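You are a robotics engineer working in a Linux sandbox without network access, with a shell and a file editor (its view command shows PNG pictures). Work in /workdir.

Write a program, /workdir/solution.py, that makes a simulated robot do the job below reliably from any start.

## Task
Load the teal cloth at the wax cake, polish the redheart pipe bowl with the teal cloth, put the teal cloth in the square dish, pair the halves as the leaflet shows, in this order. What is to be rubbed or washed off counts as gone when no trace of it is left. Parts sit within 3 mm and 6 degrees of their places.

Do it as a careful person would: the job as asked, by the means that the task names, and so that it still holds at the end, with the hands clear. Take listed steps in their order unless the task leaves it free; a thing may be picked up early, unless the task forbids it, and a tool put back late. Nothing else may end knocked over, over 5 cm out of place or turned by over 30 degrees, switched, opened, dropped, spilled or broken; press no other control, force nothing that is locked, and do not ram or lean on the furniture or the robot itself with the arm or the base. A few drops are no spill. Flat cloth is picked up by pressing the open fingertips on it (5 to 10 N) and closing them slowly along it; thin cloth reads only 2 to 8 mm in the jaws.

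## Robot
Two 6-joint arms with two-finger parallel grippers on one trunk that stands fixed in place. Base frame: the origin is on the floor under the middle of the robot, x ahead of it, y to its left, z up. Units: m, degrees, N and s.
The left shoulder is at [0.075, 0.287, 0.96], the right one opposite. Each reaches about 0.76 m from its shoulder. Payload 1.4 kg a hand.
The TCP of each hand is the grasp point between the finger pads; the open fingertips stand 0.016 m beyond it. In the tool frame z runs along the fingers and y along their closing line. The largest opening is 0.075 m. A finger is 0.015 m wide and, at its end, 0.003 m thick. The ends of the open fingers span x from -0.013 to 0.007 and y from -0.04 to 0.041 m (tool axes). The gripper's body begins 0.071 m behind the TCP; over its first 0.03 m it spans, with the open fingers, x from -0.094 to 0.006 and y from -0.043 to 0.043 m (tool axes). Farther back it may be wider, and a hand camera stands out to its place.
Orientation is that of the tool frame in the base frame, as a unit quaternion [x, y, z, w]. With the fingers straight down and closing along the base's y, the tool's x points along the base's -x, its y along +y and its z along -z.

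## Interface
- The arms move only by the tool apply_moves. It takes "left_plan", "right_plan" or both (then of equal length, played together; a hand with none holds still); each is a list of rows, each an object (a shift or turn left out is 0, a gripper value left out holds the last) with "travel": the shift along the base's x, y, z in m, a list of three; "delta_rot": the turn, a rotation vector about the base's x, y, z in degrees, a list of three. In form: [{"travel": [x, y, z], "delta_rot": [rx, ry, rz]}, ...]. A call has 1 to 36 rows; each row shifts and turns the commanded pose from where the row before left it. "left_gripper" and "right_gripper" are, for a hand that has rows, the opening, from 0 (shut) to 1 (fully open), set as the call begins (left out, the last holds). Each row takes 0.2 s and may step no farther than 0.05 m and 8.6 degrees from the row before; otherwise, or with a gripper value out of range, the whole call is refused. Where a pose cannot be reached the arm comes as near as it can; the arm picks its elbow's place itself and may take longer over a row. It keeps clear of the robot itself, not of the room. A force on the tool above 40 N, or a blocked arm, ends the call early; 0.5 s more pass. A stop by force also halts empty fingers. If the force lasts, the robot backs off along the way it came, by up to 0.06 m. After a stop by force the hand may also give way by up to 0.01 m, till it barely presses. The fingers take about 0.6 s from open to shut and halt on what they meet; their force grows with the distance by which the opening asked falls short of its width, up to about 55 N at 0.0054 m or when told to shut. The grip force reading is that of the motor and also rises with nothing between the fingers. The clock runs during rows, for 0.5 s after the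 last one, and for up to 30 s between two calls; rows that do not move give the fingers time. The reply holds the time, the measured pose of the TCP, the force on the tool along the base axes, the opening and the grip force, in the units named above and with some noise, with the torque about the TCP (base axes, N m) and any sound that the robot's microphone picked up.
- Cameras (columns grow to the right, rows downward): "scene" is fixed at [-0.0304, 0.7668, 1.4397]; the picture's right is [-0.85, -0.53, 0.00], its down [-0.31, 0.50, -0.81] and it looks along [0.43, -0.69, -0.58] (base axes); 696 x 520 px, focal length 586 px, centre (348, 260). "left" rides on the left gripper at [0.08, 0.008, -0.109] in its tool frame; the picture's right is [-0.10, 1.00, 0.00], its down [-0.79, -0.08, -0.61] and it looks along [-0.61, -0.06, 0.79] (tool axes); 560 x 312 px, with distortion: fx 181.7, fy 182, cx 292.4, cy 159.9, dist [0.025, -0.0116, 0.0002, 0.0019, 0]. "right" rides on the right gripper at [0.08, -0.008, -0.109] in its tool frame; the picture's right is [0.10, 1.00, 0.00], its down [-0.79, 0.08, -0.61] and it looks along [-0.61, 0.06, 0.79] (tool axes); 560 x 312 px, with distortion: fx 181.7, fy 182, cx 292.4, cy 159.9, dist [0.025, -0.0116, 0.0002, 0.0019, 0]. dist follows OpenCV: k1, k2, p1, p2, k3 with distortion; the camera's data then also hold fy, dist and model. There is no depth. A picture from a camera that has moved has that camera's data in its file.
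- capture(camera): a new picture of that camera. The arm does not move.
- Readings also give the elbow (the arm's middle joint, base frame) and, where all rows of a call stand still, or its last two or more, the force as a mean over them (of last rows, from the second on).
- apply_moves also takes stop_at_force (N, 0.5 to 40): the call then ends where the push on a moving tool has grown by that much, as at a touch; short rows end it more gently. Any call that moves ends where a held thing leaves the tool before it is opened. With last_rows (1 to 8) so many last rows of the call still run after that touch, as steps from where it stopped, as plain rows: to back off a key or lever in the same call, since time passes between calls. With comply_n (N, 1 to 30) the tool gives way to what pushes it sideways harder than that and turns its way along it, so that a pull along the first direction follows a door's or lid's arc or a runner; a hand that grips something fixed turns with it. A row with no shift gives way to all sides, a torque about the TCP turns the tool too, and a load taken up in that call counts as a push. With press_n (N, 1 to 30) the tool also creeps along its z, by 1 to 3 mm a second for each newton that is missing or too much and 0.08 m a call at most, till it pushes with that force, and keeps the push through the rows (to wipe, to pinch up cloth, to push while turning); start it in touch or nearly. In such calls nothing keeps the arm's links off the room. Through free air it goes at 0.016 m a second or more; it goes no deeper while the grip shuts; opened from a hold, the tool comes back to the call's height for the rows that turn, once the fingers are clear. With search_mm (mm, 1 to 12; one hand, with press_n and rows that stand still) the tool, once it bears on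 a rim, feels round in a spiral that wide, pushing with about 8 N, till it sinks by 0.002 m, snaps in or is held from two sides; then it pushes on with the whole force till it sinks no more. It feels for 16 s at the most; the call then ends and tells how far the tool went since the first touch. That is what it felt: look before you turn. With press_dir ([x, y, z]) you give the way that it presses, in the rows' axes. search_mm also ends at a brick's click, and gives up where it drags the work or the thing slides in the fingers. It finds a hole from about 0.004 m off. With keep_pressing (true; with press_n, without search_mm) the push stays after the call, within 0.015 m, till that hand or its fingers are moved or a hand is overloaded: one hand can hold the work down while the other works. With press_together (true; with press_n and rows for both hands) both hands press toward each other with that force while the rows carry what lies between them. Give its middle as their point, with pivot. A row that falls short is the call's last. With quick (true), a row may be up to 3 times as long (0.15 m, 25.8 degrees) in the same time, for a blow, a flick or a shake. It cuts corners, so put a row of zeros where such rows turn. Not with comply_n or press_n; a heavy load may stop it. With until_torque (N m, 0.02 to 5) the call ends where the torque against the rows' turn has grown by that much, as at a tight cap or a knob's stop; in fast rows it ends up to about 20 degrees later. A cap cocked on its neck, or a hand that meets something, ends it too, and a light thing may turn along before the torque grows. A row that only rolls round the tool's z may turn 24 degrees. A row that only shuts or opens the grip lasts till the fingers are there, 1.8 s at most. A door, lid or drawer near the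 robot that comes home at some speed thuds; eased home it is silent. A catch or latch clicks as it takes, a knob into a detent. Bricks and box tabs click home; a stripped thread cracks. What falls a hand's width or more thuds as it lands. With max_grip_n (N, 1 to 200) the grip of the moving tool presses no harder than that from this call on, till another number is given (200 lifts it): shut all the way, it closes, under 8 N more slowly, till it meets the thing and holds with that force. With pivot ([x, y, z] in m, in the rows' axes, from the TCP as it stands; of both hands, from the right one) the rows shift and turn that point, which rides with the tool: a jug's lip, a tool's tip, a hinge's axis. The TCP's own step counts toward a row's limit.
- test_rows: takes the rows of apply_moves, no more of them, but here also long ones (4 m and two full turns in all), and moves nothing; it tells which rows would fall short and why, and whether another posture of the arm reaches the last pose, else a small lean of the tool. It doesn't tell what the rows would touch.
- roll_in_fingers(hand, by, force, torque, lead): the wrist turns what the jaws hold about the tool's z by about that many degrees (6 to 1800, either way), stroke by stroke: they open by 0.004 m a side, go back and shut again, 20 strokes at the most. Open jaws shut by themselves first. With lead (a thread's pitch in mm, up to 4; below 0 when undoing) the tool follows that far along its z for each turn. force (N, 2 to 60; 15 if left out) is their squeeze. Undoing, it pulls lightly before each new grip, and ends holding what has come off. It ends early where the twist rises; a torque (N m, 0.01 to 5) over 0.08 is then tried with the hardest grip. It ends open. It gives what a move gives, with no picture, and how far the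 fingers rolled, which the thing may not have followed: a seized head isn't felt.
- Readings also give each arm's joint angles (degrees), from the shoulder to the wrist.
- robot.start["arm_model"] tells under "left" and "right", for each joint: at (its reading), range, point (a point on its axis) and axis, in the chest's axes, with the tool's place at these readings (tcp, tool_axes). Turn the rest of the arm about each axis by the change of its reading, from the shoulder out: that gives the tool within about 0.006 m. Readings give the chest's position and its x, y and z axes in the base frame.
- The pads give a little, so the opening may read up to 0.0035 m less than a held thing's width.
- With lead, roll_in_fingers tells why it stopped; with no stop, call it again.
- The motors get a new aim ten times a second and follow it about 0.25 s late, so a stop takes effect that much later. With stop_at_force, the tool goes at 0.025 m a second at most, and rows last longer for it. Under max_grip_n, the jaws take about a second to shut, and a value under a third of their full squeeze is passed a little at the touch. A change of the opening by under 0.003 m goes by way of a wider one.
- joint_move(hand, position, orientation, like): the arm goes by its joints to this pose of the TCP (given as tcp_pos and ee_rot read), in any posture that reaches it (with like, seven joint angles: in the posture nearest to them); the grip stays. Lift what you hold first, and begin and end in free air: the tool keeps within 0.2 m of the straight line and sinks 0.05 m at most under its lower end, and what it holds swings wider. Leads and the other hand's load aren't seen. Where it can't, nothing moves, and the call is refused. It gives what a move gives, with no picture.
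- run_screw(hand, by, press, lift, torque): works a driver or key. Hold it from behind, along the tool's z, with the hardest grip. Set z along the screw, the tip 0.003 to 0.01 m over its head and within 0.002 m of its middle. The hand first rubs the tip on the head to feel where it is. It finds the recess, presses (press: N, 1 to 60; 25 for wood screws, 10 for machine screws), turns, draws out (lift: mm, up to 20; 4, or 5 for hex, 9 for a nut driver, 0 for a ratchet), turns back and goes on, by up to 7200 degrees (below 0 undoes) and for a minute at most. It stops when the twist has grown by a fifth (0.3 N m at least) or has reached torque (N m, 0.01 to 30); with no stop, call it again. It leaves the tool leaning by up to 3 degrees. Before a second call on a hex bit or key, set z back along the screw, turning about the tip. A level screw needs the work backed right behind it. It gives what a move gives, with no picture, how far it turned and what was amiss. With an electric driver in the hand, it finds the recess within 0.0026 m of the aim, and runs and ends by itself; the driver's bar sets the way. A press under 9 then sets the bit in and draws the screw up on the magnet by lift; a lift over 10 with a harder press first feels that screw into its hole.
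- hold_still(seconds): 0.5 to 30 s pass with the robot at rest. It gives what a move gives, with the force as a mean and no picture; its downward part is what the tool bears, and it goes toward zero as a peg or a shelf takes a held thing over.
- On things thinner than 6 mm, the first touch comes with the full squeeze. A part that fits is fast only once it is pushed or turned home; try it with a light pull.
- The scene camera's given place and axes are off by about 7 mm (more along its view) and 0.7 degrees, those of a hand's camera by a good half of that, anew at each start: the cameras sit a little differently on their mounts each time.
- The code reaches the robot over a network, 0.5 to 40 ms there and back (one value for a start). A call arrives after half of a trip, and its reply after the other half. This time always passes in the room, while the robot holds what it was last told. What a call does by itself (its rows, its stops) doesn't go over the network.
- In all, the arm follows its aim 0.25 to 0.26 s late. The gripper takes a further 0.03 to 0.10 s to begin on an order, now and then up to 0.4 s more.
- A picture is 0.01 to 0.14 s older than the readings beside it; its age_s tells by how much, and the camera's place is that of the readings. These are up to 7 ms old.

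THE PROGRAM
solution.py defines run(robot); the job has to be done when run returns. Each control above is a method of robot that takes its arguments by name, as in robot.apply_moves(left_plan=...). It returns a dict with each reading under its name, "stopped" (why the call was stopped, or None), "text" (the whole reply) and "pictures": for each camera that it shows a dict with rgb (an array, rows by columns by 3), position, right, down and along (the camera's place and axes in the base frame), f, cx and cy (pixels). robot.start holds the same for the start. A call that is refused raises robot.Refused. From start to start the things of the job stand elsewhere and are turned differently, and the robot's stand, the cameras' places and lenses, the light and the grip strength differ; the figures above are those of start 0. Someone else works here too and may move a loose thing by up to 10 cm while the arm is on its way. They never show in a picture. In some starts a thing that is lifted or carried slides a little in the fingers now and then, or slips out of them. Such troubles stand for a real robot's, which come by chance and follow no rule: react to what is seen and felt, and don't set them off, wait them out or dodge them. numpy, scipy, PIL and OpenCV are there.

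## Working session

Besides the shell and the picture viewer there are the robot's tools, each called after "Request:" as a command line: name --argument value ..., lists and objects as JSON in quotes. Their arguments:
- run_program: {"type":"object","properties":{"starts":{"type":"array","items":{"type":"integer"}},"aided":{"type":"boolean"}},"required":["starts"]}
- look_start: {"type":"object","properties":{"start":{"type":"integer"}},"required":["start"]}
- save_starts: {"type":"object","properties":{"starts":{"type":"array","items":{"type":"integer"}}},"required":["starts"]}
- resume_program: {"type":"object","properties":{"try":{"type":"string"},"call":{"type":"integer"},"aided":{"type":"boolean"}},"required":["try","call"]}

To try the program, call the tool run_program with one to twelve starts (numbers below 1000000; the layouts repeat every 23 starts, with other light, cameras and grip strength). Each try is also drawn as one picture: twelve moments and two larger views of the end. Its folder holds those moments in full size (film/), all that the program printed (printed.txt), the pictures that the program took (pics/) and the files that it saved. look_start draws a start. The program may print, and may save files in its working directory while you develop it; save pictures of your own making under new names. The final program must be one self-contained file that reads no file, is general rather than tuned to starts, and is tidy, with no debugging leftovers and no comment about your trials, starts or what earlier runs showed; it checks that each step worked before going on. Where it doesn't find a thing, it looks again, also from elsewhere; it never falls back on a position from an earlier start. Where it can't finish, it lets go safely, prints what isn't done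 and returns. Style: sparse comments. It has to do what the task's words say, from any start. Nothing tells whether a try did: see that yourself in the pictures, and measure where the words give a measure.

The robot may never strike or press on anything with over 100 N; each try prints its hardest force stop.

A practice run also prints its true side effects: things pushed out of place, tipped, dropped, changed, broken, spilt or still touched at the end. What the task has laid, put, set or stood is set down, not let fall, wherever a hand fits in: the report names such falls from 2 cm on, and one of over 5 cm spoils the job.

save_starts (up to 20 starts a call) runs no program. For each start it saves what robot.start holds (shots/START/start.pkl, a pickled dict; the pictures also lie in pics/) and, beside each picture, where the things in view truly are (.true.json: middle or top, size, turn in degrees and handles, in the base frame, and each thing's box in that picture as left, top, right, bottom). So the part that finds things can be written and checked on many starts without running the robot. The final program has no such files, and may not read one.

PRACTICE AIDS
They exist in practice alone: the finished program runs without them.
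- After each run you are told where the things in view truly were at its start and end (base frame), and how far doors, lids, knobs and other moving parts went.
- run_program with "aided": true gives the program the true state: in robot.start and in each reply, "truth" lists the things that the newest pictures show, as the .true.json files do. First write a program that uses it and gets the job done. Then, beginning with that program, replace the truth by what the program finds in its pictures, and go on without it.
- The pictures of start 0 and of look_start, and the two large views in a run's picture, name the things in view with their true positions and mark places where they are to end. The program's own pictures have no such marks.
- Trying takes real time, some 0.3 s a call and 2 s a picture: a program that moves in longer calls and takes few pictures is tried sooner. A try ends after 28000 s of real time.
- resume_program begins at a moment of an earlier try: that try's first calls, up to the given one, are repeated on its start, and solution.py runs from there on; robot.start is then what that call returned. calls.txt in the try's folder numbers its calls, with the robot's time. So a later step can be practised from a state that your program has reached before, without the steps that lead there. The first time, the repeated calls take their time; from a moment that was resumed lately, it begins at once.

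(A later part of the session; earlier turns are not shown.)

```bash
cd /workdir && cat src/d_arms.py; sed -n 180,192p src/e_world.py
```

```text
from c_view import *

# Degrees by which a joint's command leads its link on the way down and up, and half the play between motor and link.
LAG = np.array([[-0.68, -1.2, -1.35, -1.4, -1.05, -1.1], [0.63, 1., 1.1, 1.15, 1.05, 1.1]])
PLAY = np.array([0.21, 0.06, 0.05, 0.04, 0.12, 0.12])
STIFFNESS = np.radians([80., 80., 80., 10., 10., 10.])
OPEN, CRUISE = 0.075, 0.072
# With the elbow straighter than this, the arm steers badly and its force reading soars.
BENT = 44


class Trouble(Exception):
    """A step did not go as planned."""


class Calibration:
    """Kalman filter for where the hands truly are, in a frame that is pinned to the rack.

    Its state: the robot's x, y and heading, then for each arm six joint offsets and a twist that holds only locally.
    """
    LOCAL = spread(1.3, 0.35)

    def __init__(self):
        arm = block_diag(np.diag([1., 1.2, 1.5, 2.5, 2.5, 3.]) ** 2, self.LOCAL)
        self.x, self.P = np.zeros(27), block_diag(np.diag([0.012, 0.012, 0.7]) ** 2, arm, arm)
        self.last = {1: np.zeros(6), -1: np.zeros(6)}

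    @staticmethod
    def block(side):
        return (slice(3, 9), slice(9, 15)) if side > 0 else (slice(15, 21), slice(21, 27))

    @staticmethod
    def base(x):
        return pose(rz(x[..., 2]), x[..., :3] * (1, 1, 0))

    @staticmethod
    def sag(q):
        return np.sin(np.radians(q)) * (0, 0.5, 0, 0, 0, 0)

    def tool(self, side, q, x=None):
        x = self.x if x is None else x
        offsets, local = self.block(side)
        return nudged(self.base(x) @ fk(side, q + self.sag(q) + x[..., offsets]), x[..., local])

    def joints(self, side, T):
        offsets, local = self.block(side)
        q = ik(side, inv(self.base(self.x)) @ nudged(T, -self.x[local])) - self.x[offsets]
        return q - self.sag(q)

    def advance(self, side, q):
        local = self.block(side)[1]
        keep = np.ones(27)
        keep[local] = kept = 0.85 * np.exp(-norm(q - self.last[side]) / 40)
        self.x, self.P = self.x * keep, self.P * np.outer(keep, keep)
        self.P[local, local] += (1 - kept ** 2) * self.LOCAL
        self.last[side] = q

    def shake(self, side):
        """After a touch the links may lie anywhere in their play."""
        local = self.block(side)[1]
        self.P[local, local] += self.LOCAL

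    def expect(self, side, q, mount):
        """The camera's pose, its covariance and how it depends on the state."""
        T = self.tool(side, q) @ mount
        J = between(T, self.tool(side, q, self.x + 1e-4 * np.eye(27)) @ mount).T * 1e4
        return T, J @ self.P @ J.T + spread(0.02, 0.005), J

    def learn(self, side, q, mount, T, cov):
        _, S, J = self.expect(side, q, mount)
        K = self.P @ J.T @ inv(S)
        for _ in range(3):
            self.x = self.x + K @ between(self.tool(side, q) @ mount, T)
        self.P = self.P - K @ (S - cov) @ K.T


class Arm:
    """Rows shift the commanded pose, so that is tracked here, along with the friction and play of the joints."""

    def __init__(self, robot, name, calibration, arms):
        self.robot, self.name, self.side, self.calibration, self.arms = robot, name, SIDE[name], calibration, arms
        self.q = None
        self.read(robot.start)
        self.command, self.learnt = fk(self.side, self.q), np.zeros((2, 6))
        self.mount = inv(self.command) @ View(robot.start['pictures'][name]).T
        self.held, self.steadying, self.astray = None, False, False

    def read(self, reply):
        self.gap = reply[self.name + '_finger_gap']
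        self.force = np.array(reply[self.name + '_contact_force'])
        j, s = reply[self.name + '_joint angles'], self.side
        q = np.array([-s * j[0], j[1], j[3], j[4], s * (j[5] - 90), s * j[6]])
        # The pose is read more finely than the joints are.
        T = pose(Rotation.from_quat(reply[self.name + '_ee_rot']).as_matrix(), reply[self.name + '_tcp_pos'])
        weight = np.array([5e3, 5e3, 5e3, 14, 14, 14])
        J = np.vstack([between(fk(s, q), fk(s, q + 0.01 * np.eye(6))).T * 100 * weight[:, None], np.eye(6) * 25])
        motor = q + np.linalg.lstsq(J, np.r_[between(fk(s, q), T) * weight, np.zeros(6)], rcond=None)[0]
        self.q = motor if self.q is None else np.clip(self.q, motor - PLAY, motor + PLAY)

    @property
    def T(self):
        return self.calibration.tool(self.side, self.q)

    def joints(self, T):
        return self.calibration.joints(self.side, T)

    def lag(self, q):
        """The shoulder's friction grows with its load."""
        return LAG + self.learnt + np.outer((-1.3, 1.2), np.eye(6)[1]) * np.sin(np.radians(q[1]))

    def last_turn(self, commands):
        """Where each link last turns round on its way through these commands."""
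        link, turned, way = self.q, self.q, np.zeros(6)
        for command in commands:
            step = np.clip(link, *(command - self.lag(link)[::-1])) - link
            turned = np.where(step * way < 0, link, turned)
            link, way = link + step, np.where(step != 0, step, way)
        return turned

    def call(self, control, **arguments):
        try:
            reply = getattr(self.robot, control)(**arguments)
        except self.robot.Refused as refusal:
            raise Trouble(f'a move of the {self.name} arm was refused: {refusal}')
        for arm in self.arms:
            arm.read(reply)
            if reply['stopped']:
                arm.command, arm.astray = fk(arm.side, arm.q), True
        if reply['stopped']:
            raise Trouble(f'the {self.name} arm was stopped: {reply["stopped"]}')
        return reply

    def send(self, joints=(), rest=0, opening=None, **options):
        """Commands these joint angles, one a row."""
        joints = np.clip(np.reshape(joints, (-1, 6)), Q_LOW - 4, Q_HIGH + 4)
        poses, rows = [self.command] + list(fk(self.side, joints)), []
        for A, B in zip(poses, poses[1:]):
            step = between(A, B)
            n = int(max(1, np.ceil(norm(step[:3]) / 0.049), np.ceil(norm(step[3:]) / 8.5)))
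            rows += [{'travel': (step[:3] / n).tolist(), 'delta_rot': (step[3:] / n).tolist()}] * n
        rows += [{}] * rest
        if opening is not None:
            options[self.name + '_gripper'] = float(np.clip(opening / OPEN, 0, 1))
        turned = self.last_turn(joints)
        for i in range(0, len(rows), 36):
            self.q = turned
            reply = self.call('apply_moves', **{self.name + '_plan': rows[i:i + 36]}, **options)
            if 'out of reach' in reply['text'] or 'short' in reply['text']:
                self.jump(self.q)
                raise Trouble(f'the {self.name} arm fell short of its path')
        self.command = poses[-1]

    def jump(self, q):
        """A move by joints, which sets the commanded pose outright."""
        T = fk(self.side, q)
        self.astray = False
        self.call('joint_move', hand=self.name, position=T[:3, 3].tolist(), orientation=Rotation.from_matrix(T[:3, :3]).as_quat().tolist())
        self.command = T

    def follow(self, path, touching=False, **options):
        """Leads each joint by its friction, so that the links follow the path."""
        path = np.reshape(path, (-1, 6))
        if not np.isfinite(path).all():
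            raise Trouble(f'the {self.name} arm cannot reach that far')
        q, turned, command = self.q, self.q, ik(self.side, self.command)
        way, commands = np.zeros(6, int), []
        for goal in path:
            moves = np.abs(goal - q) > 0.05
            turned = np.where(moves & (np.sign(goal - q) != way), q, turned)
            way = np.where(moves, np.sign(goal - q), way).astype(int)
            lag = self.lag(goal)[(way > 0) * 1, range(6)]
            if not commands and len(path) > 1:
                commands.append(np.where(moves, q + lag - 0.25 * way, command))
            command, q = np.where(moves, goal + lag, command), np.where(moves, goal, q)
            commands.append(command)
        self.send(commands, **options)
        if touching:
            self.calibration.shake(self.side)
        elif self.q[2] > BENT and np.abs(np.clip(self.q, *(command - self.lag(self.q)[::-1])) - self.q).max() > 1.8:
            self.astray = True
        for j in np.flatnonzero((np.abs(q - turned) > 0.8) & (not touching)):
            self.learnt[int(way[j] > 0), j] += 0.2 * np.clip(q[j] - self.q[j], -1, 1)
        self.learnt = np.clip(self.learnt, -0.9, 0.9)

    def line(self, goal, step, start=None):
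        """Joint angles along a straight line, easing off at the end."""
        start = self.T if start is None else start
        way = between(start, goal)
        n = int(max(1, np.ceil(norm(way[:3]) / step), np.ceil(norm(way[3:]) / 7)))
        s = np.arange(1, n + 1) / n
        if norm(way[:3]) > 0.006 * n:
            s = np.r_[s[:-1], 1 - 0.4 / n, 1 - 0.12 / n, 1]
        return self.joints(blend(start, goal, s))

    def go(self, goal, step=0.03, **options):
        self.follow(self.line(self.within_reach(goal), step), rest=1, **options)

    def lowest(self, T):
        """Height over the table of the lowest point of the hand and its load."""
        balls = hand_balls(self.gap, self.side)
        low = (apply(T, balls[:, :3])[..., 2] - balls[:, 3]).min(-1)
        if self.held:
            low = np.minimum(low, apply(T @ self.held.T, self.held.shape.points)[..., 2].min(-1))
        return low - TABLE

    def within_reach(self, T, aloft=False):
        """The pose, or the nearest one that leans the hand farther out. With a load or aloft, the elbow is kept bent."""
        point = self.held.T[:3, 3] if self.held else TIP
        outward = rz(np.degrees(np.arctan2(T[1, 3] - 0.3 * self.side, T[0, 3] - 0.06)))[:, 1]
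        axis = T[:3, 1] * np.sign(T[:3, 1] @ outward) if abs(T[:3, 1] @ outward) > 0.5 else outward
        leans = np.arange(0, 20, 0.25)
        leaned = nudged(T @ shift(*point), np.outer(leans, np.r_[0, 0, 0, -axis])) @ shift(*-point)
        q = self.joints(leaned)
        worth = np.minimum(q[:, 2], BENT if aloft or self.held else 0) - 4.5 * np.maximum(leans - 5, 0)
        return leaned[np.where(joint_room(q) >= 0, worth, -np.inf).argmax()]

    def rise(self, height, step=0.02):
        if self.lowest(self.T) < height - 0.008:
            self.go(self.within_reach(shift(z=height - self.lowest(self.T)) @ self.T, True), step)

    def travel(self, goal, height=CRUISE, **options):
        """Up, across by the joints with the hand kept above the things, and down to the goal."""
        self.rise(height)
        if self.astray:
            trace('RESYNC', self.name)  # dev
            self.jump(self.q)
        goal = self.within_reach(goal, True)
        above = self.within_reach(shift(z=max(0, height - self.lowest(goal))) @ goal, True)
        way = self.joints(above) - self.q
        if not np.isfinite(way).all():
            raise Trouble(f'the {self.name} arm cannot reach that far')
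        n = int(np.ceil(np.abs(way * (1.3, 1, 0.8, 0.7, 0.7, 0.6)).max() / (4.5 if self.held else 7)))
        s = np.r_[0.4 / n, np.arange(1, n) / n, 1 - 0.45 / n, 1 - 0.12 / n, 1]
        path = self.q + s[:, None] * way
        T = self.calibration.tool(self.side, path)
        lift = np.clip(height - self.lowest(T), 0, 0.4 * np.minimum(s, 1 - s))
        raised = self.joints(pose(p=np.outer(lift, UP)) @ T)
        swung = path + np.outer(np.degrees(lift / 0.5), (0, -1, 0, 1, 0, 0))
        path = np.where(((joint_room(raised) > -2) & (raised[:, 2] > BENT - 1))[:, None], raised, swung)
        if above[2, 3] > goal[2, 3] + 0.002:
            path = np.vstack([path, self.line(goal, 0.012, above)])
        self.follow(path, **options)

    def relax(self, **options):
        """Takes the push off the joints without moving them."""
        self.send(self.q + self.lag(self.q).mean(0), **options)

    def grip(self, opening, force=200):
        self.send(rest=6 if opening == 0 else 3, opening=opening, max_grip_n=force)

    def lean(self, q, force, point):
        """The joint angles to aim at so that a point of the tool pushes with a force."""
        P = apply(fk(self.side, q + 0.01 * np.eye(7, 6, -1)), [point])[:, 0]
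        return q + (P[1:] - P[0]) @ force / np.radians(0.01) / STIFFNESS

    def miss(self, goal, point, q=None):
        here = self.calibration.tool(self.side, self.q if q is None else q)
        return between(here @ shift(*point), goal @ shift(*point))

    def correction(self, goal, point, within, free):
        """Joint angles that bring a point of the tool nearest to where the goal has it."""
        q = self.q.copy()
        for _ in range(2):
            miss = self.miss(goal, point, q)
            J = ((miss - self.miss(goal, point, q + 0.01 * np.eye(6))) * 100 / within).T[:, free]
            q[free] += np.linalg.solve(J.T @ J + 0.03 * np.eye(len(free)), J.T @ (miss / within))
        return q

    def settle(self, goal, point, mm, deg, tries=4):
        """Small steps onto the goal, which tells how many it took. Joints that move in big jerks are the last resort."""
        goal, within = self.within_reach(goal), np.sqrt(np.diag(spread(mm, deg)))
        for step in range(tries):
            if np.abs(self.miss(goal, point) / within).max() < 1:
                return step
            for free in ([4, 5], [1, 4, 5], [0, 4, 5], [0, 1, 4, 5], [0, 1, 3, 4, 5], [0, 1, 2, 3, 4, 5]):
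                q = self.correction(goal, point, within, free)
                if np.abs(self.miss(goal, point, q) / within).max() < 0.8:
                    break
            self.follow(q, rest=1)
        return tries
        return find_rack(view, spread(7, 0.6))

    def look(self, arm, focus=()):
        """Takes a picture, and corrects the hand's pose and the things by it. Those in focus may have moved."""
        view = self.picture(arm)
        self.calibration.advance(arm.side, arm.q)
        expected, sway, _ = self.calibration.expect(arm.side, arm.q, arm.mount)
        view.T = expected
        view.hidden = view.cover([apply(arm.T, piece) for piece in hand_pieces(arm.gap)], 2)
        self.hide_arm(view, self.other(arm))
        view.read_colours()
        view.hidden |= cv2.dilate((view.maps['teal'] > 0.6).astype(np.uint8), np.ones((3, 3))) > 0
        if arm.held and arm.held.shape.solids:
```

```bash
cd /workdir && cat src/c_view.py; cat dev.py; cat t2.py t3.py t6.py
```

```text
from b_shapes import *


class View:
    """One picture with its camera model. T is the camera's pose in the base frame."""

    def __init__(self, picture):
        self.rgb = np.ascontiguousarray(picture['rgb'], np.float32)
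        u, _, vt = np.linalg.svd(np.column_stack([picture['right'], picture['down'], picture['along']]))
        self.T = pose(u @ vt, picture['position'])
        self.f = np.array([picture['f'], picture.get('fy', picture['f'])])
        self.c = np.array([picture['cx'], picture['cy']]) - 0.5
        self.dist = np.asarray(picture.get('dist', np.zeros(5)), float)
        self.size = np.array(self.rgb.shape[1::-1])
        self.hidden = np.zeros(self.rgb.shape[:2], bool)

    def pixels(self, P):
        """Pixels of points given in the camera's frame."""
        k1, k2, p1, p2, _ = self.dist
        depth = np.maximum(P[..., 2], 1e-3)
        x, y = np.clip(P[..., 0] / depth, -2.2, 2.2), np.clip(P[..., 1] / depth, -2.2, 2.2)
        r2 = np.minimum(x * x + y * y, 3.6)
        k = 1 + k1 * r2 + k2 * r2 * r2
        return np.stack([x * k + 2 * p1 * x * y + p2 * (r2 + 2 * x * x),
                         y * k + p1 * (r2 + 2 * y * y) + 2 * p2 * x * y], -1) * self.f + self.c

    def project(self, P):
        return self.pixels(apply(inv(self.T), P))

    def rays(self, uv):
        uv = np.asarray(uv, float)
        P = np.concatenate([(uv - self.c) / self.f, np.ones(uv.shape[:-1] + (1,))], -1)
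        for _ in range(5):
            P[..., :2] += (uv - self.pixels(P)) / self.f
        return P

    def on_level(self, uv, z):
        d = self.rays(uv) @ self.T[:3, :3].T
        return self.T[:3, 3] + d * (z - self.T[2, 3]) / np.minimum(d[..., 2:], -1e-3)

    def shows(self, uv, border=3, unhidden=True):
        inside = ((uv > border) & (uv < self.size - 1 - border)).all(-1)
        u, v = np.moveaxis(np.clip(np.rint(uv), 0, self.size - 1).astype(int), -1, 0)
        return inside & ~(self.hidden[v, u] & unhidden)

    def sample(self, image, uv):
        flat = uv.reshape(len(uv), -1, 2).astype(np.float32)
        out = cv2.remap(image, flat, None, cv2.INTER_CUBIC, borderMode=cv2.BORDER_REPLICATE)
        return out.reshape(uv.shape[:-1] + image.shape[2:])

    def depth(self, P):
        return (P - self.T[:3, 3]) @ self.T[:3, 2]

    def cover(self, pieces, grow=0):
        """The pixels that convex pieces, given by their corners, cover."""
        mask = np.zeros(self.hidden.shape, np.uint8)
        for P in pieces:
            if self.depth(P).max() > 0.02:
                hull = cv2.convexHull(np.rint(self.project(P) * 16).astype(np.int32))
                cv2.fillConvexPoly(mask, hull, 1, cv2.LINE_8, 4)
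        return cv2.dilate(mask, cv2.getStructuringElement(cv2.MORPH_ELLIPSE, (2 * grow + 1,) * 2)) > 0

    def read_colours(self):
        """How much each pixel looks like each material, judged against the table's own colour."""
        log = np.log(cv2.GaussianBlur(self.rgb, (0, 0), 0.6) + 6)
        tint = np.dstack([log[..., 0] - log[..., 1], log[..., 2] - log[..., 1], log.mean(2)])
        uv = np.stack(np.meshgrid(np.arange(2, self.size[0], 5), np.arange(2, self.size[1], 5)), -1).reshape(-1, 2)
        x, y, _ = self.on_level(uv, TABLE).T
        samples = tint[uv[:, 1], uv[:, 0]]
        plain = self.shows(uv) & (norm(samples[:, :2]) < 0.3) & (samples[:, 2] > 4.1)
        near = plain & (x > 0.22) & (x < 0.7) & (y > -0.35) & (y < 0.5)
        samples = samples[near if near.sum() > 200 else plain if plain.any() else slice(None)]
        blueness = samples[:, 1] - samples[:, 0]
        self.tint = tint - np.median(samples[blueness >= np.median(blueness)], 0).astype(np.float32)
        a, b, light = np.moveaxis(self.tint, -1, 0)
        hue, vivid = np.degrees(np.arctan2(b, a)), np.hypot(a, b)

        def hued(middle, width, least):
            return ramp(np.abs(wrap(hue - middle)), width + 8, width) * ramp(vivid, 0.55 * least, least)

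        self.maps = {
            'table': ramp(vivid, 0.13, 0.07) * ramp(light, -1.1, -0.8),
            'wood': hued(-64, 14, 0.4),
            'pale': ramp(vivid, 0.36, 0.26) * ramp(0.55 * a - 0.83 * b, 0.05, 0.11) * ramp(light, -0.85, -0.6),
            'dark': ramp(light, -0.75, -1.15) * ramp(vivid, 0.45, 0.3),
            'purple': hued(34, 22, 0.33),
            'red': hued(-18, 16, 0.36),
            'teal': hued(180, 30, 0.4)}


class Body:
    """A shape at a pose, with the covariance of that pose and how well the last fit bore it out."""

    def __init__(self, shape, T, cov=None, material=None):
        self.shape, self.T, self.material = shape, T, material
        self.cov = spread(0.01, 0.01) if cov is None else cov
        self.seen, self.support, self.merit, self.trust = 0, 0., 0., 0.

    def moved(self, T=None, cov=None):
        return Body(self.shape, self.T if T is None else T, self.cov if cov is None else cov, self.material)

    @property
    def middle(self):
        return apply(self.T, self.shape.middle)

    def pieces(self):
        return [apply(self.T, s.points) for s in self.shape.solids + self.shape.lumps]


def edge_points(view, body, blockers=()):
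    """Visible points along a body's edges, with their pixels, their normals and the edge of each."""
    shape, T = body.shape, inv(view.T) @ body.T
    eye = inv(T)[:3, 3]
    A, B, n1, n2 = np.moveaxis(shape.edges, 1, 0)
    front1, front2 = ((eye - A) * n1).sum(1) > 0, ((eye - A) * n2).sum(1) > 0
    length = norm(view.pixels(apply(T, A)) - view.pixels(apply(T, B)))
    trim = np.where(shape.is_mark & (length < 9), 0, 1.5)
    count = np.where(front1 | front2, np.clip(np.rint((length - 2 * trim) / 2), 1, 60), 0).astype(int)
    edge = np.repeat(np.arange(len(A)), count)
    s = (np.arange(len(edge)) - np.repeat(np.cumsum(count) - count, count) + 0.5) / count[edge]
    s = 0.5 + (s - 0.5) * np.maximum(1 - 2 * trim / np.maximum(length, 1e-3), 0)[edge]
    X = A[edge] + s[:, None] * (B - A)[edge]
    P = apply(T, X)
    uv = view.pixels(P)
    along = view.pixels(apply(T, X + 1e-3 * (B - A)[edge])) - uv
    along /= norm(along)[:, None] + 1e-12
    keep = view.shows(uv) & (P[:, 2] > 0.02)
    for solid in shape.lumps:
        keep &= ~solid.hides(eye, X)
    for solid in shape.solids if len(shape.solids) > 1 else ():
        keep &= ~solid.hides(eye, X, -2e-4)
    for other in blockers:
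        if other is not body:
            back = inv(other.T) @ body.T
            for solid in other.shape.solids + other.shape.lumps:
                keep &= ~solid.hides(apply(back, eye), apply(back, X), -2e-4)
    rim = (front1 != front2)[edge]
    X, uv, along, edge, rim = X[keep], uv[keep], along[keep], edge[keep], rim[keep]
    i, j = cKDTree(uv).query_pairs(2.4, output_type='ndarray').T
    clash = (edge[i] != edge[j]) & (np.abs((along[i] * along[j]).sum(1)) > 0.93)
    keep = ~np.isin(np.arange(len(uv)), np.r_[i[clash], j[clash]]) | rim | (trim == 0)[edge]
    return X[keep], uv[keep], np.column_stack([-along[:, 1], along[:, 0]])[keep], edge[keep]


def find_steps(view, uv, normal, edge, reach):
    """Offset along each normal to the colour step nearby, and that step's strength."""
    t = np.arange(-np.ceil(reach) - 3, np.ceil(reach) + 3.01, 0.5)
    along = np.column_stack([normal[:, 1], -normal[:, 0]])
    grid = uv[:, None, None] + t[:, None, None] * normal[:, None, None] + np.array([-0.6, 0.6])[:, None] * along[:, None, None]
    profile = view.sample(view.rgb, grid).mean(2)
    index = np.arange(len(uv))
    for step in (-1, 1):
        mate = np.clip(index + step, 0, len(uv) - 1)
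        profile = 0.7 * profile + 0.3 * profile[np.where(edge[mate] == edge, mate, index)]
    g = norm(ndimage.gaussian_filter1d(profile, 1.3, axis=1, order=1, mode='nearest')) * 2
    contrast = g * 10 / np.sqrt(profile.mean(2).clip(0) + 15)
    peak = np.zeros(g.shape, bool)
    peak[:, 1:-1] = (g[:, 1:-1] >= g[:, :-2]) & (g[:, 1:-1] > g[:, 2:])
    score = np.where(peak & (np.abs(t) <= reach), contrast / (contrast + 12) * np.exp(-0.5 * (t / reach) ** 2), 0)
    k = np.clip(score.argmax(1), 1, len(t) - 2)
    a, b, c = g[index, k - 1], g[index, k], g[index, k + 1]
    offset = t[k] + 0.25 * np.clip((c - a) / np.maximum(2 * b - a - c, 1e-6), -1, 1)
    return offset, np.where(score.max(1) > 0, contrast[index, k], 0)


def match(view, body, blockers, reach):
    X, uv, normal, edge = edge_points(view, body, blockers)
    if len(X) < 3:
        return X[:0], uv[:0], normal[:0], edge[:0], np.zeros(0)
    offset, strength = find_steps(view, uv, normal, edge, reach)
    return X, uv + offset[:, None] * normal, normal, edge, strength ** 2 / (strength ** 2 + 36)


def pulls(view, body, X, target, normal):
    """Pixel misses along the normals, and how they change as the points move."""
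    P = apply(body.T, X)
    uv = view.project(P + 1e-5 * np.eye(4, 3, -1)[:, None])
    return P, ((target - uv[0]) * normal).sum(1), ((uv[1:] - uv[0]) * normal).sum(2).T * 1e5


def lever(P, g, T):
    return np.hstack([g, np.radians(np.cross(P - T[:3, 3], g))])


def fit(view, bodies, sway=None, blockers=(), reaches=(4, 2.5, 2), expected=()):
    """Moves the bodies, and the camera within its covariance sway, until their edges lie on the picture's."""
    camera = Body(None, view.T, sway)
    movers = [camera] + list(bodies)
    first = list(expected) + [m.T for m in movers[len(expected):]]
    prior = block_diag(*[inv(m.cov) for m in movers])
    for reach in reaches:
        found = [match(view, b, blockers, reach) for b in bodies]
        for scale in (reach * 0.7, reach * 0.5, reach * 0.4):
            H = prior.copy()
            drive = prior @ np.concatenate([between(m.T, T) for m, T in zip(movers, first)])
            for k, (body, (X, target, normal, edge, trust)) in enumerate(zip(bodies, found), 1):
                body.seen, body.support = len(X), 0.
                if len(X):
                    P, miss, g = pulls(view, body, X, target, normal)
                    w = trust / (1 + (miss / scale) ** 2) ** 2
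                    body.support = (trust / (1 + (miss / 0.9) ** 4)).mean()
                    w /= 0.4 ** 2 + np.bincount(edge, w)[edge] * 0.15 ** 2
                    J = np.hstack([-lever(P, g, view.T), lever(P, g, body.T)])
                    at = np.r_[0:6, 6 * k:6 * k + 6]
                    H[np.ix_(at, at)] += J.T @ (J * w[:, None])
                    drive[at] += J.T @ (w * miss)
            cov = inv(H)
            for m, d in zip(movers, (cov @ drive).reshape(-1, 6)):
                m.T = nudged(m.T, d)
            view.T = camera.T
    for k, m in enumerate(movers):
        m.cov = cov[6 * k:6 * k + 6, 6 * k:6 * k + 6]
    return camera.cov


def home_in(view, probes, cov, seed=0):
    """Moves the camera, within its covariance, until points with weights lie on the images given with them."""
    rng = np.random.default_rng(seed)
    images = [np.where(view.hidden, 0.4, image).astype(np.float32) for image, _, _ in probes]
    P, weight = np.vstack([p[1] for p in probes]), np.concatenate([p[2] for p in probes])
    layer = np.concatenate([np.full(len(p[1]), k) for k, p in enumerate(probes)])
    mean, scatter, stiffness = np.zeros(6), cov, inv(cov)
    for step, blur in enumerate((4, 3, 2.5, 2, 1.5, 1.5, 1, 1, 1, 1)):
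        stack = np.pad([cv2.GaussianBlur(i, (0, 0), blur) for i in images], ((0, 0), (1, 1), (1, 1)), constant_values=0.4)
        d = rng.multivariate_normal(mean, scatter, 1500 if step < 2 else 400)
        uv = np.clip(np.rint(view.pixels(apply(inv(nudged(view.T, d)), P))) + 1, 0, view.size + 1).astype(int)
        score = stack[layer, uv[..., 1], uv[..., 0]] @ weight / np.abs(weight).sum() - 0.0015 * (d @ stiffness * d).sum(1)
        best = d[np.argsort(-score)[:35]]
        mean, scatter = best.mean(0), 1.3 * np.cov(best.T) + 0.15 * scatter
    view.T = nudged(view.T, mean)
import pickle, time, os, glob, json, sys
import numpy as np
class Rec:
    """dev-only proxy that logs calls and replies"""
    def __init__(s, robot):
        s.r=robot; s.start=robot.start; s.Refused=robot.Refused; s.log=[('start',{},s.strip(robot.start))]; s.truth={}; s.snaps=[]; s.t=0
        s.note(robot.start); s.first=dict(s.truth)
        import hooks; hooks.S['rec']=s
    def note(s,r):
        for t in r.get('truth',[]):
            if 'centre' in t: s.truth[t['name']]=t
    def strip(s,r):
        r=dict(r); r['pictures']={c:{k:v for k,v in p.items() if k!='rgb'} for c,p in r.get('pictures',{}).items()}
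        return r
    def __getattr__(s,name):
        def f(**kw):
            try: r=getattr(s.r,name)(**kw)
            except s.Refused as e:
                s.log.append((name,kw,{'refused':str(e)})); raise
            s.log.append((name,kw,s.strip(r))); s.note(r); s.t=r.get('t',s.t)
            if len(s.log)%40==0: s.save()
            return r
        return f
    def save(s):
        import gzip
        pickle.dump(s.log,open('log.pkl','wb')); pickle.dump(s.snaps,gzip.open('snaps.pkl.gz','wb',1))
def load(run):
    import cv2
    d=sorted(glob.glob(f'/workdir/runs/{run}') or glob.glob(f'/workdir/runs/{run}*'))[0]
    log=pickle.load(open(d+'/log.pkl','rb'))
    files=sorted(glob.glob(d+'/pics/*.png'),key=lambda f:int(os.path.basename(f).split('_')[0]))
    first=[f for f in files if os.path.basename(f).startswith('000')]; rest=[f for f in files if f not in first]
    k=0
    for i,(n,kw,r) in enumerate(log):
        for c,p in r.get('pictures',{}).items():
            if i==0: p['file']=[f for f in first if c in os.path.basename(f)][0] if first else None
            else:
                p['file']=rest[k]; k+=1; assert c in p['file'],(i,c,p['file'])
    return log
def pic(p):
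    import cv2
    return dict(p,rgb=cv2.imread(p['file'])[...,::-1].copy())
from surv import *
from f_plan import *
import time
def fake_world(s):
    T,st=TR.load(s); f=type('F',(),{'start':st})(); w=World(f); c=np.array(T['teal cloth']['centre'])
    w.rack=Body(SHAPES['rack'],on_table(c[0]+.13,c[1]+.108),material='wood')
    for n in PARTS+['wax','dish']: w.things[n]=Body(SHAPES[n.split()[-1]],tpose(T[tname(n)]))
    P=w.CELLS; w.bare[:]=(P[:,0]>.19)&(P[:,1]>w.rack.T[1,3]-.46)
    if 'bush board' in T: pass
    return w,T
if __name__=='__main__':
  for s in map(int,sys.argv[1:]):
    w,T=fake_world(s); o=[]; t=time.time()
    for n in PARTS:
        wood,kind=n.split(); home=w.rack.T@POCKETS[wood]@(SEAT if kind=='stem' else np.eye(4)); txt=n[:3]+kind[0].upper()
        for leg in range(5):
            p=Planner(w,[n,wood+' bowl'] if kind=='stem' else [n]); r=p.route_home(kind,w.things[n].T,home)
            if not np.isfinite(r.cost): txt+=' NONE'; break
            arm,g,to,last,total=r; G=g.T
            if leg==0: txt+=f'[{total:.0f}]'
            txt+=f" {arm.name[0]}{'E' if g.width>.04 else '+' if G[0,0]<0 else '-'}{np.degrees(np.arcsin(G[2,0]*-1)):.0f}{'S' if .03<g.width<.04 else ''}{'n' if g.gap<.05 else ''}"; w.things[n].T=to
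            if last: break
        w.things[n].T=home; o+=[txt] if 'NONE' in txt or float(txt.split('[')[1].split(']')[0])>23 or 'E' in txt or 'n' in txt else []
    print(s,f'{time.time()-t:.0f}s',' | '.join(o))
from top import *
for s,n,gone,d in ((11,'boxwood bowl',PARTS[1:5],(0,0,0)),(12,'purpleheart stem',PARTS[:6]+PARTS[7:],(0,0,0)),(12,'purpleheart stem',PARTS[:6]+PARTS[7:],(.003,0,0)),(12,'purpleheart stem',PARTS[:6]+PARTS[7:],(-.006,-.002,6)),(12,'purpleheart stem',PARTS[:6]+PARTS[7:],(-.015,-.01,15)),(12,'purpleheart stem',PARTS[:6]+PARTS[7:],(-.025,-.02,19))):
    w,T=fake_world(s)
    for g in gone: w.things[g].T=w.home(g)
    w.things[n].T=shift(d[0],d[1])@w.things[n].T@pose(rz(d[2]))
    t=time.time(); p=Planner(w,[n]); arm,poke,way=p.drag(w.things[n],GRASPS[n.split()[1]][0]); G=w.things[n].T@poke
    q=arm.joints(G); B=hand_balls(0,arm.side)
    print(s,arm.name,'way',(way*1e3).round(),'q',q.round(),'tilt',np.degrees(np.arccos(-G[2,2])).round(),'tip',(apply(poke,TIP)*1e3).round(),'cost',p.cost(arm,G[None],0).round(1),'route',Planner(w,[n,n.replace('stem','bowl')]).route_home(n.split()[1],w.things[n].T,w.home(n)).cost,f'{time.time()-t:.1f}s')
from t2 import *
np.set_printoptions(suppress=True,precision=1)
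for k in RESTS:
    print(k,len(GRASPS[k][2]),[(np.round(r[2,:3],2).tolist(),round(apply(r,SHAPES[k].middle)[2]*1e3,1)) for r in RESTS[k]])
w,T=fake_world(int(sys.argv[1])); rng=np.random.default_rng(0)
for n in ('boxwood bowl','holly stem'):
  kind=n.split()[1]; p0=w.things[n].middle
  for i,rest in enumerate(RESTS[kind][1:],1):
   for yaw in rng.integers(0,360,2):
    S=on_table(*p0[:2],yaw)@rest; txt=f'{kind} {i} yaw {yaw}:'; t=time.time()
    for leg in range(5):
        r=Planner(w,[n]).route_upright(kind,S)
        if not np.isfinite(r.cost): txt+=' NONE'; break
        def lean(G): return f"{np.degrees(np.arccos(-G[2,2]))*-np.sign(G[2,0]):.0f}/{r.arm.joints(G)[5]:.0f}"
        N=settled(kind,r.place); j=int(np.argmax([x[2,:3]@N[2,:3] for x in RESTS[kind]]))
        txt+=f" [{2*r.cost:.0f}] {r.arm.name[0]}{'E' if r.grasp.width>.04 else ''} g{r.grasp.cost:.1f} {lean(S@r.grasp.T)}>{lean(r.place@r.grasp.T)} ->{j}({np.degrees(np.arccos(min(1,N[2,:3]@r.place[2,:3]))):.0f})"
        S=N
        if upright(S): break
    print(txt,f'{time.time()-t:.0f}s')
```

```bash
cd /workdir && cat src/a_kin.py | sed -n 1,152p; cat x_drag.py | head -50; cat build.py; ls runs | tail -20
```

```text
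from collections import namedtuple

import numpy as np
import cv2
from scipy import ndimage
from scipy.linalg import block_diag
from scipy.spatial import ConvexHull, cKDTree
from scipy.spatial.transform import Rotation

from hooks import trace, snap, true  # dev

TABLE = 0.74
SIDE = {'left': 1, 'right': -1}
FLIP = np.diag([-1., 1., -1.])
UPPER, FORE, FORE_BEND = 0.264, np.hypot(0.245, 0.06), np.degrees(np.arctan2(0.06, 0.245))
WRIST_LINK, WRIST_TO_TCP = 0.074, np.array([0.044, 0., 0.1663])
# Joints: azimuth, shoulder, elbow, wrist pitch, wrist yaw, roll; signed alike for both arms.
Q_LOW = np.array([-140., -80., 24., -84., -80., -113.])
Q_HIGH = np.array([140., 112., 168., 84., 80., 113.])


def axis_turn(k, deg):
    a = np.radians(np.asarray(deg, float))
    i, j = (k + 1) % 3, (k + 2) % 3
    R = np.zeros(a.shape + (3, 3))
    R[..., k, k] = 1
    R[..., i, i] = R[..., j, j] = np.cos(a)
    R[..., j, i], R[..., i, j] = np.sin(a), -np.sin(a)
    return R


def rx(deg):
    return axis_turn(0, deg)


def ry(deg):
    return axis_turn(1, deg)


def rz(deg):
    return axis_turn(2, deg)


def pose(R=np.eye(3), p=(0, 0, 0)):
    R, p = np.asarray(R, float), np.asarray(p, float)
    T = np.zeros(np.broadcast_shapes(R.shape[:-2], p.shape[:-1]) + (4, 4))
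    T[..., :3, :3], T[..., :3, 3], T[..., 3, 3] = R, p, 1
    return T


def shift(x=0., y=0., z=0.):
    return pose(p=(x, y, z))


def inv(T):
    return np.linalg.inv(T)


def apply(T, P):
    return np.asarray(P, float) @ np.swapaxes(T[..., :3, :3], -1, -2) + (T[..., None, :3, 3] if T.ndim > 2 else T[:3, 3])


def rotvec(R):
    return Rotation.from_matrix(R[..., :3, :3]).as_rotvec(degrees=True)


def turn(v):
    return Rotation.from_rotvec(v, degrees=True).as_matrix()


def yaw_of(T):
    return np.degrees(np.arctan2(T[..., 1, 0], T[..., 0, 0]))


def wrap(deg):
    return (deg + 180) % 360 - 180


def norm(v, axis=-1):
    return np.linalg.norm(v, axis=axis)


def aim(azimuth, tilt):
    """Fingers down, leaning forward by tilt toward the azimuth, closing level."""
    return rz(azimuth) @ ry(-np.asarray(tilt, float)) @ FLIP


def blend(A, B, s):
    s = np.asarray(s, float)[..., None]
    return pose(turn(s * rotvec(B[:3, :3] @ A[:3, :3].T)) @ A[:3, :3], A[:3, 3] + s * (B[:3, 3] - A[:3, 3]))


def between(A, B):
    """Shift and turn (degrees) that take pose A to pose B, in base axes."""
    turned = B[..., :3, :3] @ np.swapaxes(A[..., :3, :3], -1, -2)
    return np.concatenate([B[..., :3, 3] - A[..., :3, 3], rotvec(turned)], -1)


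def nudged(T, d):
    return pose(turn(d[..., 3:]) @ T[..., :3, :3], T[..., :3, 3] + d[..., :3])


def spread(mm, deg):
    return np.diag(np.r_[np.broadcast_to(mm, 3) / 1000, np.broadcast_to(deg, 3)] ** 2)


def on_table(x, y, yaw=0.):
    return pose(rz(yaw), np.stack(np.broadcast_arrays(x, y, TABLE), -1))


def ramp(x, zero, one):
    return np.clip((x - zero) / (one - zero), 0, 1)


def chain(side, q):
    """Tool pose and the points shoulder, elbow, wrist pitch, wrist centre."""
    q = np.asarray(q, float)
    A = rz(q[..., 0])
    shoulder = np.array([0.06, 0.3 * side, 0.96]) + 0.02 * A[..., 0]
    elbow = shoulder + UPPER * (A @ ry(q[..., 1]))[..., 2]
    wrist = elbow + FORE * (A @ ry(q[..., 1] + q[..., 2] - FORE_BEND))[..., 2]
    B = A @ ry(q[..., 1] + q[..., 2] + q[..., 3] - 180)
    centre = wrist - WRIST_LINK * B[..., 2]
    R = B @ rx(q[..., 4]) @ rz(q[..., 5]) @ FLIP
    return pose(R, centre + R @ WRIST_TO_TCP), (shoulder, elbow, wrist, centre)


def fk(side, q):
    return chain(side, q)[0]


def ik(side, T):
    """Joint angles for tool poses; NaN where the arm is too short."""
    R = T[..., :3, :3]
    c = T[..., :3, 3] - R @ WRIST_TO_TCP - np.array([0.06, 0.3 * side, 0.96])
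    azimuth = np.degrees(np.arctan2(c[..., 1], c[..., 0]))
    M = rz(-azimuth) @ R @ FLIP
    pitch = np.arctan2(M[..., 0, 2], M[..., 2, 2])
    yaw = -np.degrees(np.arcsin(np.clip(M[..., 1, 2], -1, 1)))
    roll = np.degrees(np.arctan2(M[..., 1, 0], M[..., 1, 1]))
    out = np.hypot(c[..., 0], c[..., 1]) - 0.02 + WRIST_LINK * np.sin(pitch)
    up = c[..., 2] + WRIST_LINK * np.cos(pitch)
    with np.errstate(invalid='ignore'):
        bend = np.arccos((out ** 2 + up ** 2 - UPPER ** 2 - FORE ** 2) / (2 * UPPER * FORE))
    lean = np.degrees(np.arctan2(out, up) - np.arctan2(FORE * np.sin(bend), UPPER + FORE * np.cos(bend)))
    elbow = np.degrees(bend) + FORE_BEND
    return np.stack([azimuth, lean, elbow, np.degrees(pitch) + 180 - lean - elbow, yaw, roll], -1)


def joint_room(q):
    """Degrees left to the nearest joint limit; negative where out of reach."""
    return np.nan_to_num(np.minimum(q - Q_LOW, Q_HIGH - q).min(-1), nan=-99.)
import sys; sys.path[:0]=['/workdir','/workdir/src']
import dev, hooks
from h_job import *
def run(robot):
    r=dev.Rec(robot)
    try:
        j=Job(r); j.begin(); arm=j.right
        lay=hooks.which(robot)
        name='redheart stem' if lay==3 else 'ebony stem'
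        if lay==3: P=((57,-20,10),(60,-30,10),(60,-30,35),(57,-90,14),(62,-75,16),(57,-75,14),(62,-90,14))
        else: P=((57,20,10),(60,30,10),(56,35,13),(57,90,14),(62,75,16),(57,60,14),(57,-50,14))
        V=[(t,ro,v,d,x0) for t,ro,v in P for d,x0 in ((0,-.012),(225,-.014))]
        for tilt,roll,veer,d,x0 in V:
          try:
            part=j.find(name); push=3
            pt=apply(part.T,(x0,0,.0155+x0*.274))
            poke=inv(part.T)@tips_at(aim(yaw_of(part.T)+veer,tilt)@rz(roll),pt+.002*UP); C=TIP
            if joint_room(arm.joints(shift(z=-.003)@part.T@poke))<0: trace('X out of reach',tilt,roll,x0); continue
            way=(.036 if d else .012)*(part.T[:3,:3]@rz(d)[:,0])
            planned=j.hover_over(arm,name,poke); Ct=lambda: r.truth[name.replace(' ',' pipe ')]; c0=np.array(Ct()['centre'])
            for height in (0.008,):
                arm.go(shift(z=height) @ j.things[name].T @ poke, 0.01, opening=0, max_grip_n=GRIP)
                j.sight(arm, name)
                T = j.things[name].T @ poke
                arm.settle(shift(z=height) @ T, TIP, (2, 2, 3), 4)
            T, pull = arm.within_reach(shift(z=-.002)@T), push/2 * way / norm(way)
            path = [arm.lean(arm.joints(arm.within_reach(shift(z=z) @ T)), -p*push/3 * UP, TIP) for z, p in ((0.005, 0), (0.002, 0), (0, 1), (0, 2), (0, 3))]
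            arm.follow(path,touching=True,rest=1); o=[]; R=part.T[:3,:3]
            for a,b in ((0,0),(0,.25),(.25,.5),(.5,1)) if d else ((0,0),(0,1)):
                if b: arm.follow([arm.lean(arm.joints(shift(*s * way) @ T), pull - push * UP, TIP) for s in np.linspace(a, b, 4)[1:]], touching=True)
                if b: r.capture(camera=arm.name)
                m=(apply(arm.T,C)-part.T[:3,3])@R*1e3; cc=(np.array(Ct()['centre'])-c0)@R*1e3
                o.append(f"{m[0]:.0f},{m[1]:.0f},{m[2]:.0f} p {cc[0]:.0f},{cc[1]:.0f} /{Ct().get('tilt')} |")
            arm.go(hover(arm.T), 0.012); arm.grip(OPEN); j.things[name].trust=.3; j.sight(arm, name)
            trace('X',tilt,roll,veer,d,*o,(np.array(Ct()['centre'])-c0)@R*1e3,Ct().get('yaw'))
          except Trouble as e:
            trace('X TROUBLE',e); j.recover()
    finally: r.save()
"""build.py: concatenates src/a..h into one self-contained file (final.py)"""
import glob,re,sys
out=[]
for i,f in enumerate(sorted(glob.glob('/workdir/src/[a-h]_*.py'))):
    L=[l.rstrip('\n') for l in open(f)]
    L=[l for l in L if not l.endswith('# dev') and not re.match(r'from [a-h]_\w+ import \*',l)]
    out.append('\n'.join(L).strip('\n'))
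s='\n\n\n'.join(out)+'\n'
s=re.sub(r'\n{4,}','\n\n\n',s)
s=s.replace('import Rotation\n\n\n','import Rotation\n\n')
open(sys.argv[1] if len(sys.argv)>1 else '/workdir/final.py','w').write(s)
compile(s,'final','exec')
print(len(s.splitlines()),'lines; dev words:',re.findall(r'\b(trace|snap|true\(|truth|hooks|dev)\b',s))
017_start4
017_start7
017_start9
018_start11
018_start12
018_start19
018_start7
019_start12
019_start3
020_start12
020_start3
021_start0
021_start3
022_start12
023_start0
023_start3
024_start35
024_start40
024_start41
024_start45
```

```bash
cd /workdir && cat sn.py crop.py tr.sh; grep -n "TROUBLE\|seeking" runs/024_start41/trace.txt | head -30
```

```text
"""sn.py RUN picture-numbers [cols scale crop]: overlays of the program's own fits"""
from vis import *
import gzip,pickle
def snaps(run):
    d=sorted(glob.glob(f'/workdir/runs/{run}') or glob.glob(f'/workdir/runs/{run}*'))[0]
    return dev.load(run),pickle.load(gzip.open(d+'/snaps.pkl.gz'))
def view_of(log,s):
    v=View(dev.pic(log[s['call']][2]['pictures'][s['arm']])); v.T=s['T']; v.hidden=np.unpackbits(s['hidden']).reshape(v.hidden.shape)>0; return v
def overlay(log,s,k,scale=1,crop=None,marks=True):
    v=view_of(log,s); B=[Body(SHAPES['rack'],s['rack'])]; B[0].support=1
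    for n,(T,su,m,t) in s['things'].items():
        b=Body(SHAPES[n.split()[-1]],T); b.support=float(n in s['fresh']); B.append(b)
    if s['held']:
        b=Body(SHAPES[s['held'][0].split()[-1]],s['held'][1]); b.support=s['held'][2]; B.append(b); v.hidden[:]=False
    im=draw(v,B if marks else [],scale,crop,B,mask=False); cv2.putText(im,f"p{k} {s['arm'][0]} {s['score']:.2f}",(4,18),0,.6,(0,0,255),2); return im
if __name__=='__main__':
    a=sys.argv; log,S=snaps(a[1]); crop=eval(a[5]) if len(a)>5 else None
    save([overlay(log,S[abs(k)-1],abs(k),float(a[4]) if len(a)>4 else 1,crop,k>0) for k in eval(a[2])],int(a[3]) if len(a)>3 else 3)
"""crop.py RUN name "[pics]" scale : crops round a thing"""
from sn import *
log,S=snaps(sys.argv[1]); n=sys.argv[2].replace('_',' '); ims=[]
for k in eval(sys.argv[3]):
    s=S[k-1]; v=view_of(log,s)
    if n not in s['things']: continue
    u=np.clip(v.project(apply(s['things'][n][0],(0,0,.014))).astype(int),40,v.size-41)
    im=cv2.resize(v.rgb[u[1]-40:u[1]+40,u[0]-40:u[0]+40,::-1].astype(np.uint8),None,fx=3,fy=3,interpolation=cv2.INTER_CUBIC)
    cv2.putText(im,f"p{k} {s['things'][n][2]:.2f}",(4,18),0,.6,(0,0,255),2); ims.append(im)
save(ims,6)
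#!/bin/bash
# tr.sh RUN: short digest of a trace
grep "TROUBLE\|ERROR\|DRAG\|dragged\|SLID\|seeking\| red \|cloth in\|DONE\|bench" runs/$1/trace.txt | sed 's/TRUE.*//; s/the //g' | cut -c1-${2:-130}
120:254 p71 t520 TROUBLE the left arm was stopped: stopped in row 8 (left hand): the held thing left the tool; the commanded pose is now the measured one
227:525 p175 t914 TROUBLE the boxwood bowl does not go into its place
232:538 p180 t931 seeking purpleheart stem [641.7 -83.1 746.8]
250:587 p198 t1016 seeking boxwood bowl [458.2 119.7 754.3]
251:589 p199 t1020 seeking boxwood bowl [458.2 119.7 754.3]
266:629 p216 t1088 TROUBLE the boxwood bowl does not go into its place
270:644 p222 t1111 TROUBLE the boxwood bowl has moved
272:648 p223 t1119 TROUBLE the boxwood bowl is not where it was
273:648 p223 t1119 seeking boxwood bowl [381.3 -74.4 754.3]
274:651 p224 t1128 seeking boxwood bowl [381.3 -74.4 754.3]
287:684 p237 t1184 TROUBLE the boxwood bowl is not in its place
304:720 p253 t1245 TROUBLE the boxwood bowl is not in its place
305:720 p253 t1245 TROUBLE these are not in their places: boxwood bowl, boxwood stem
```

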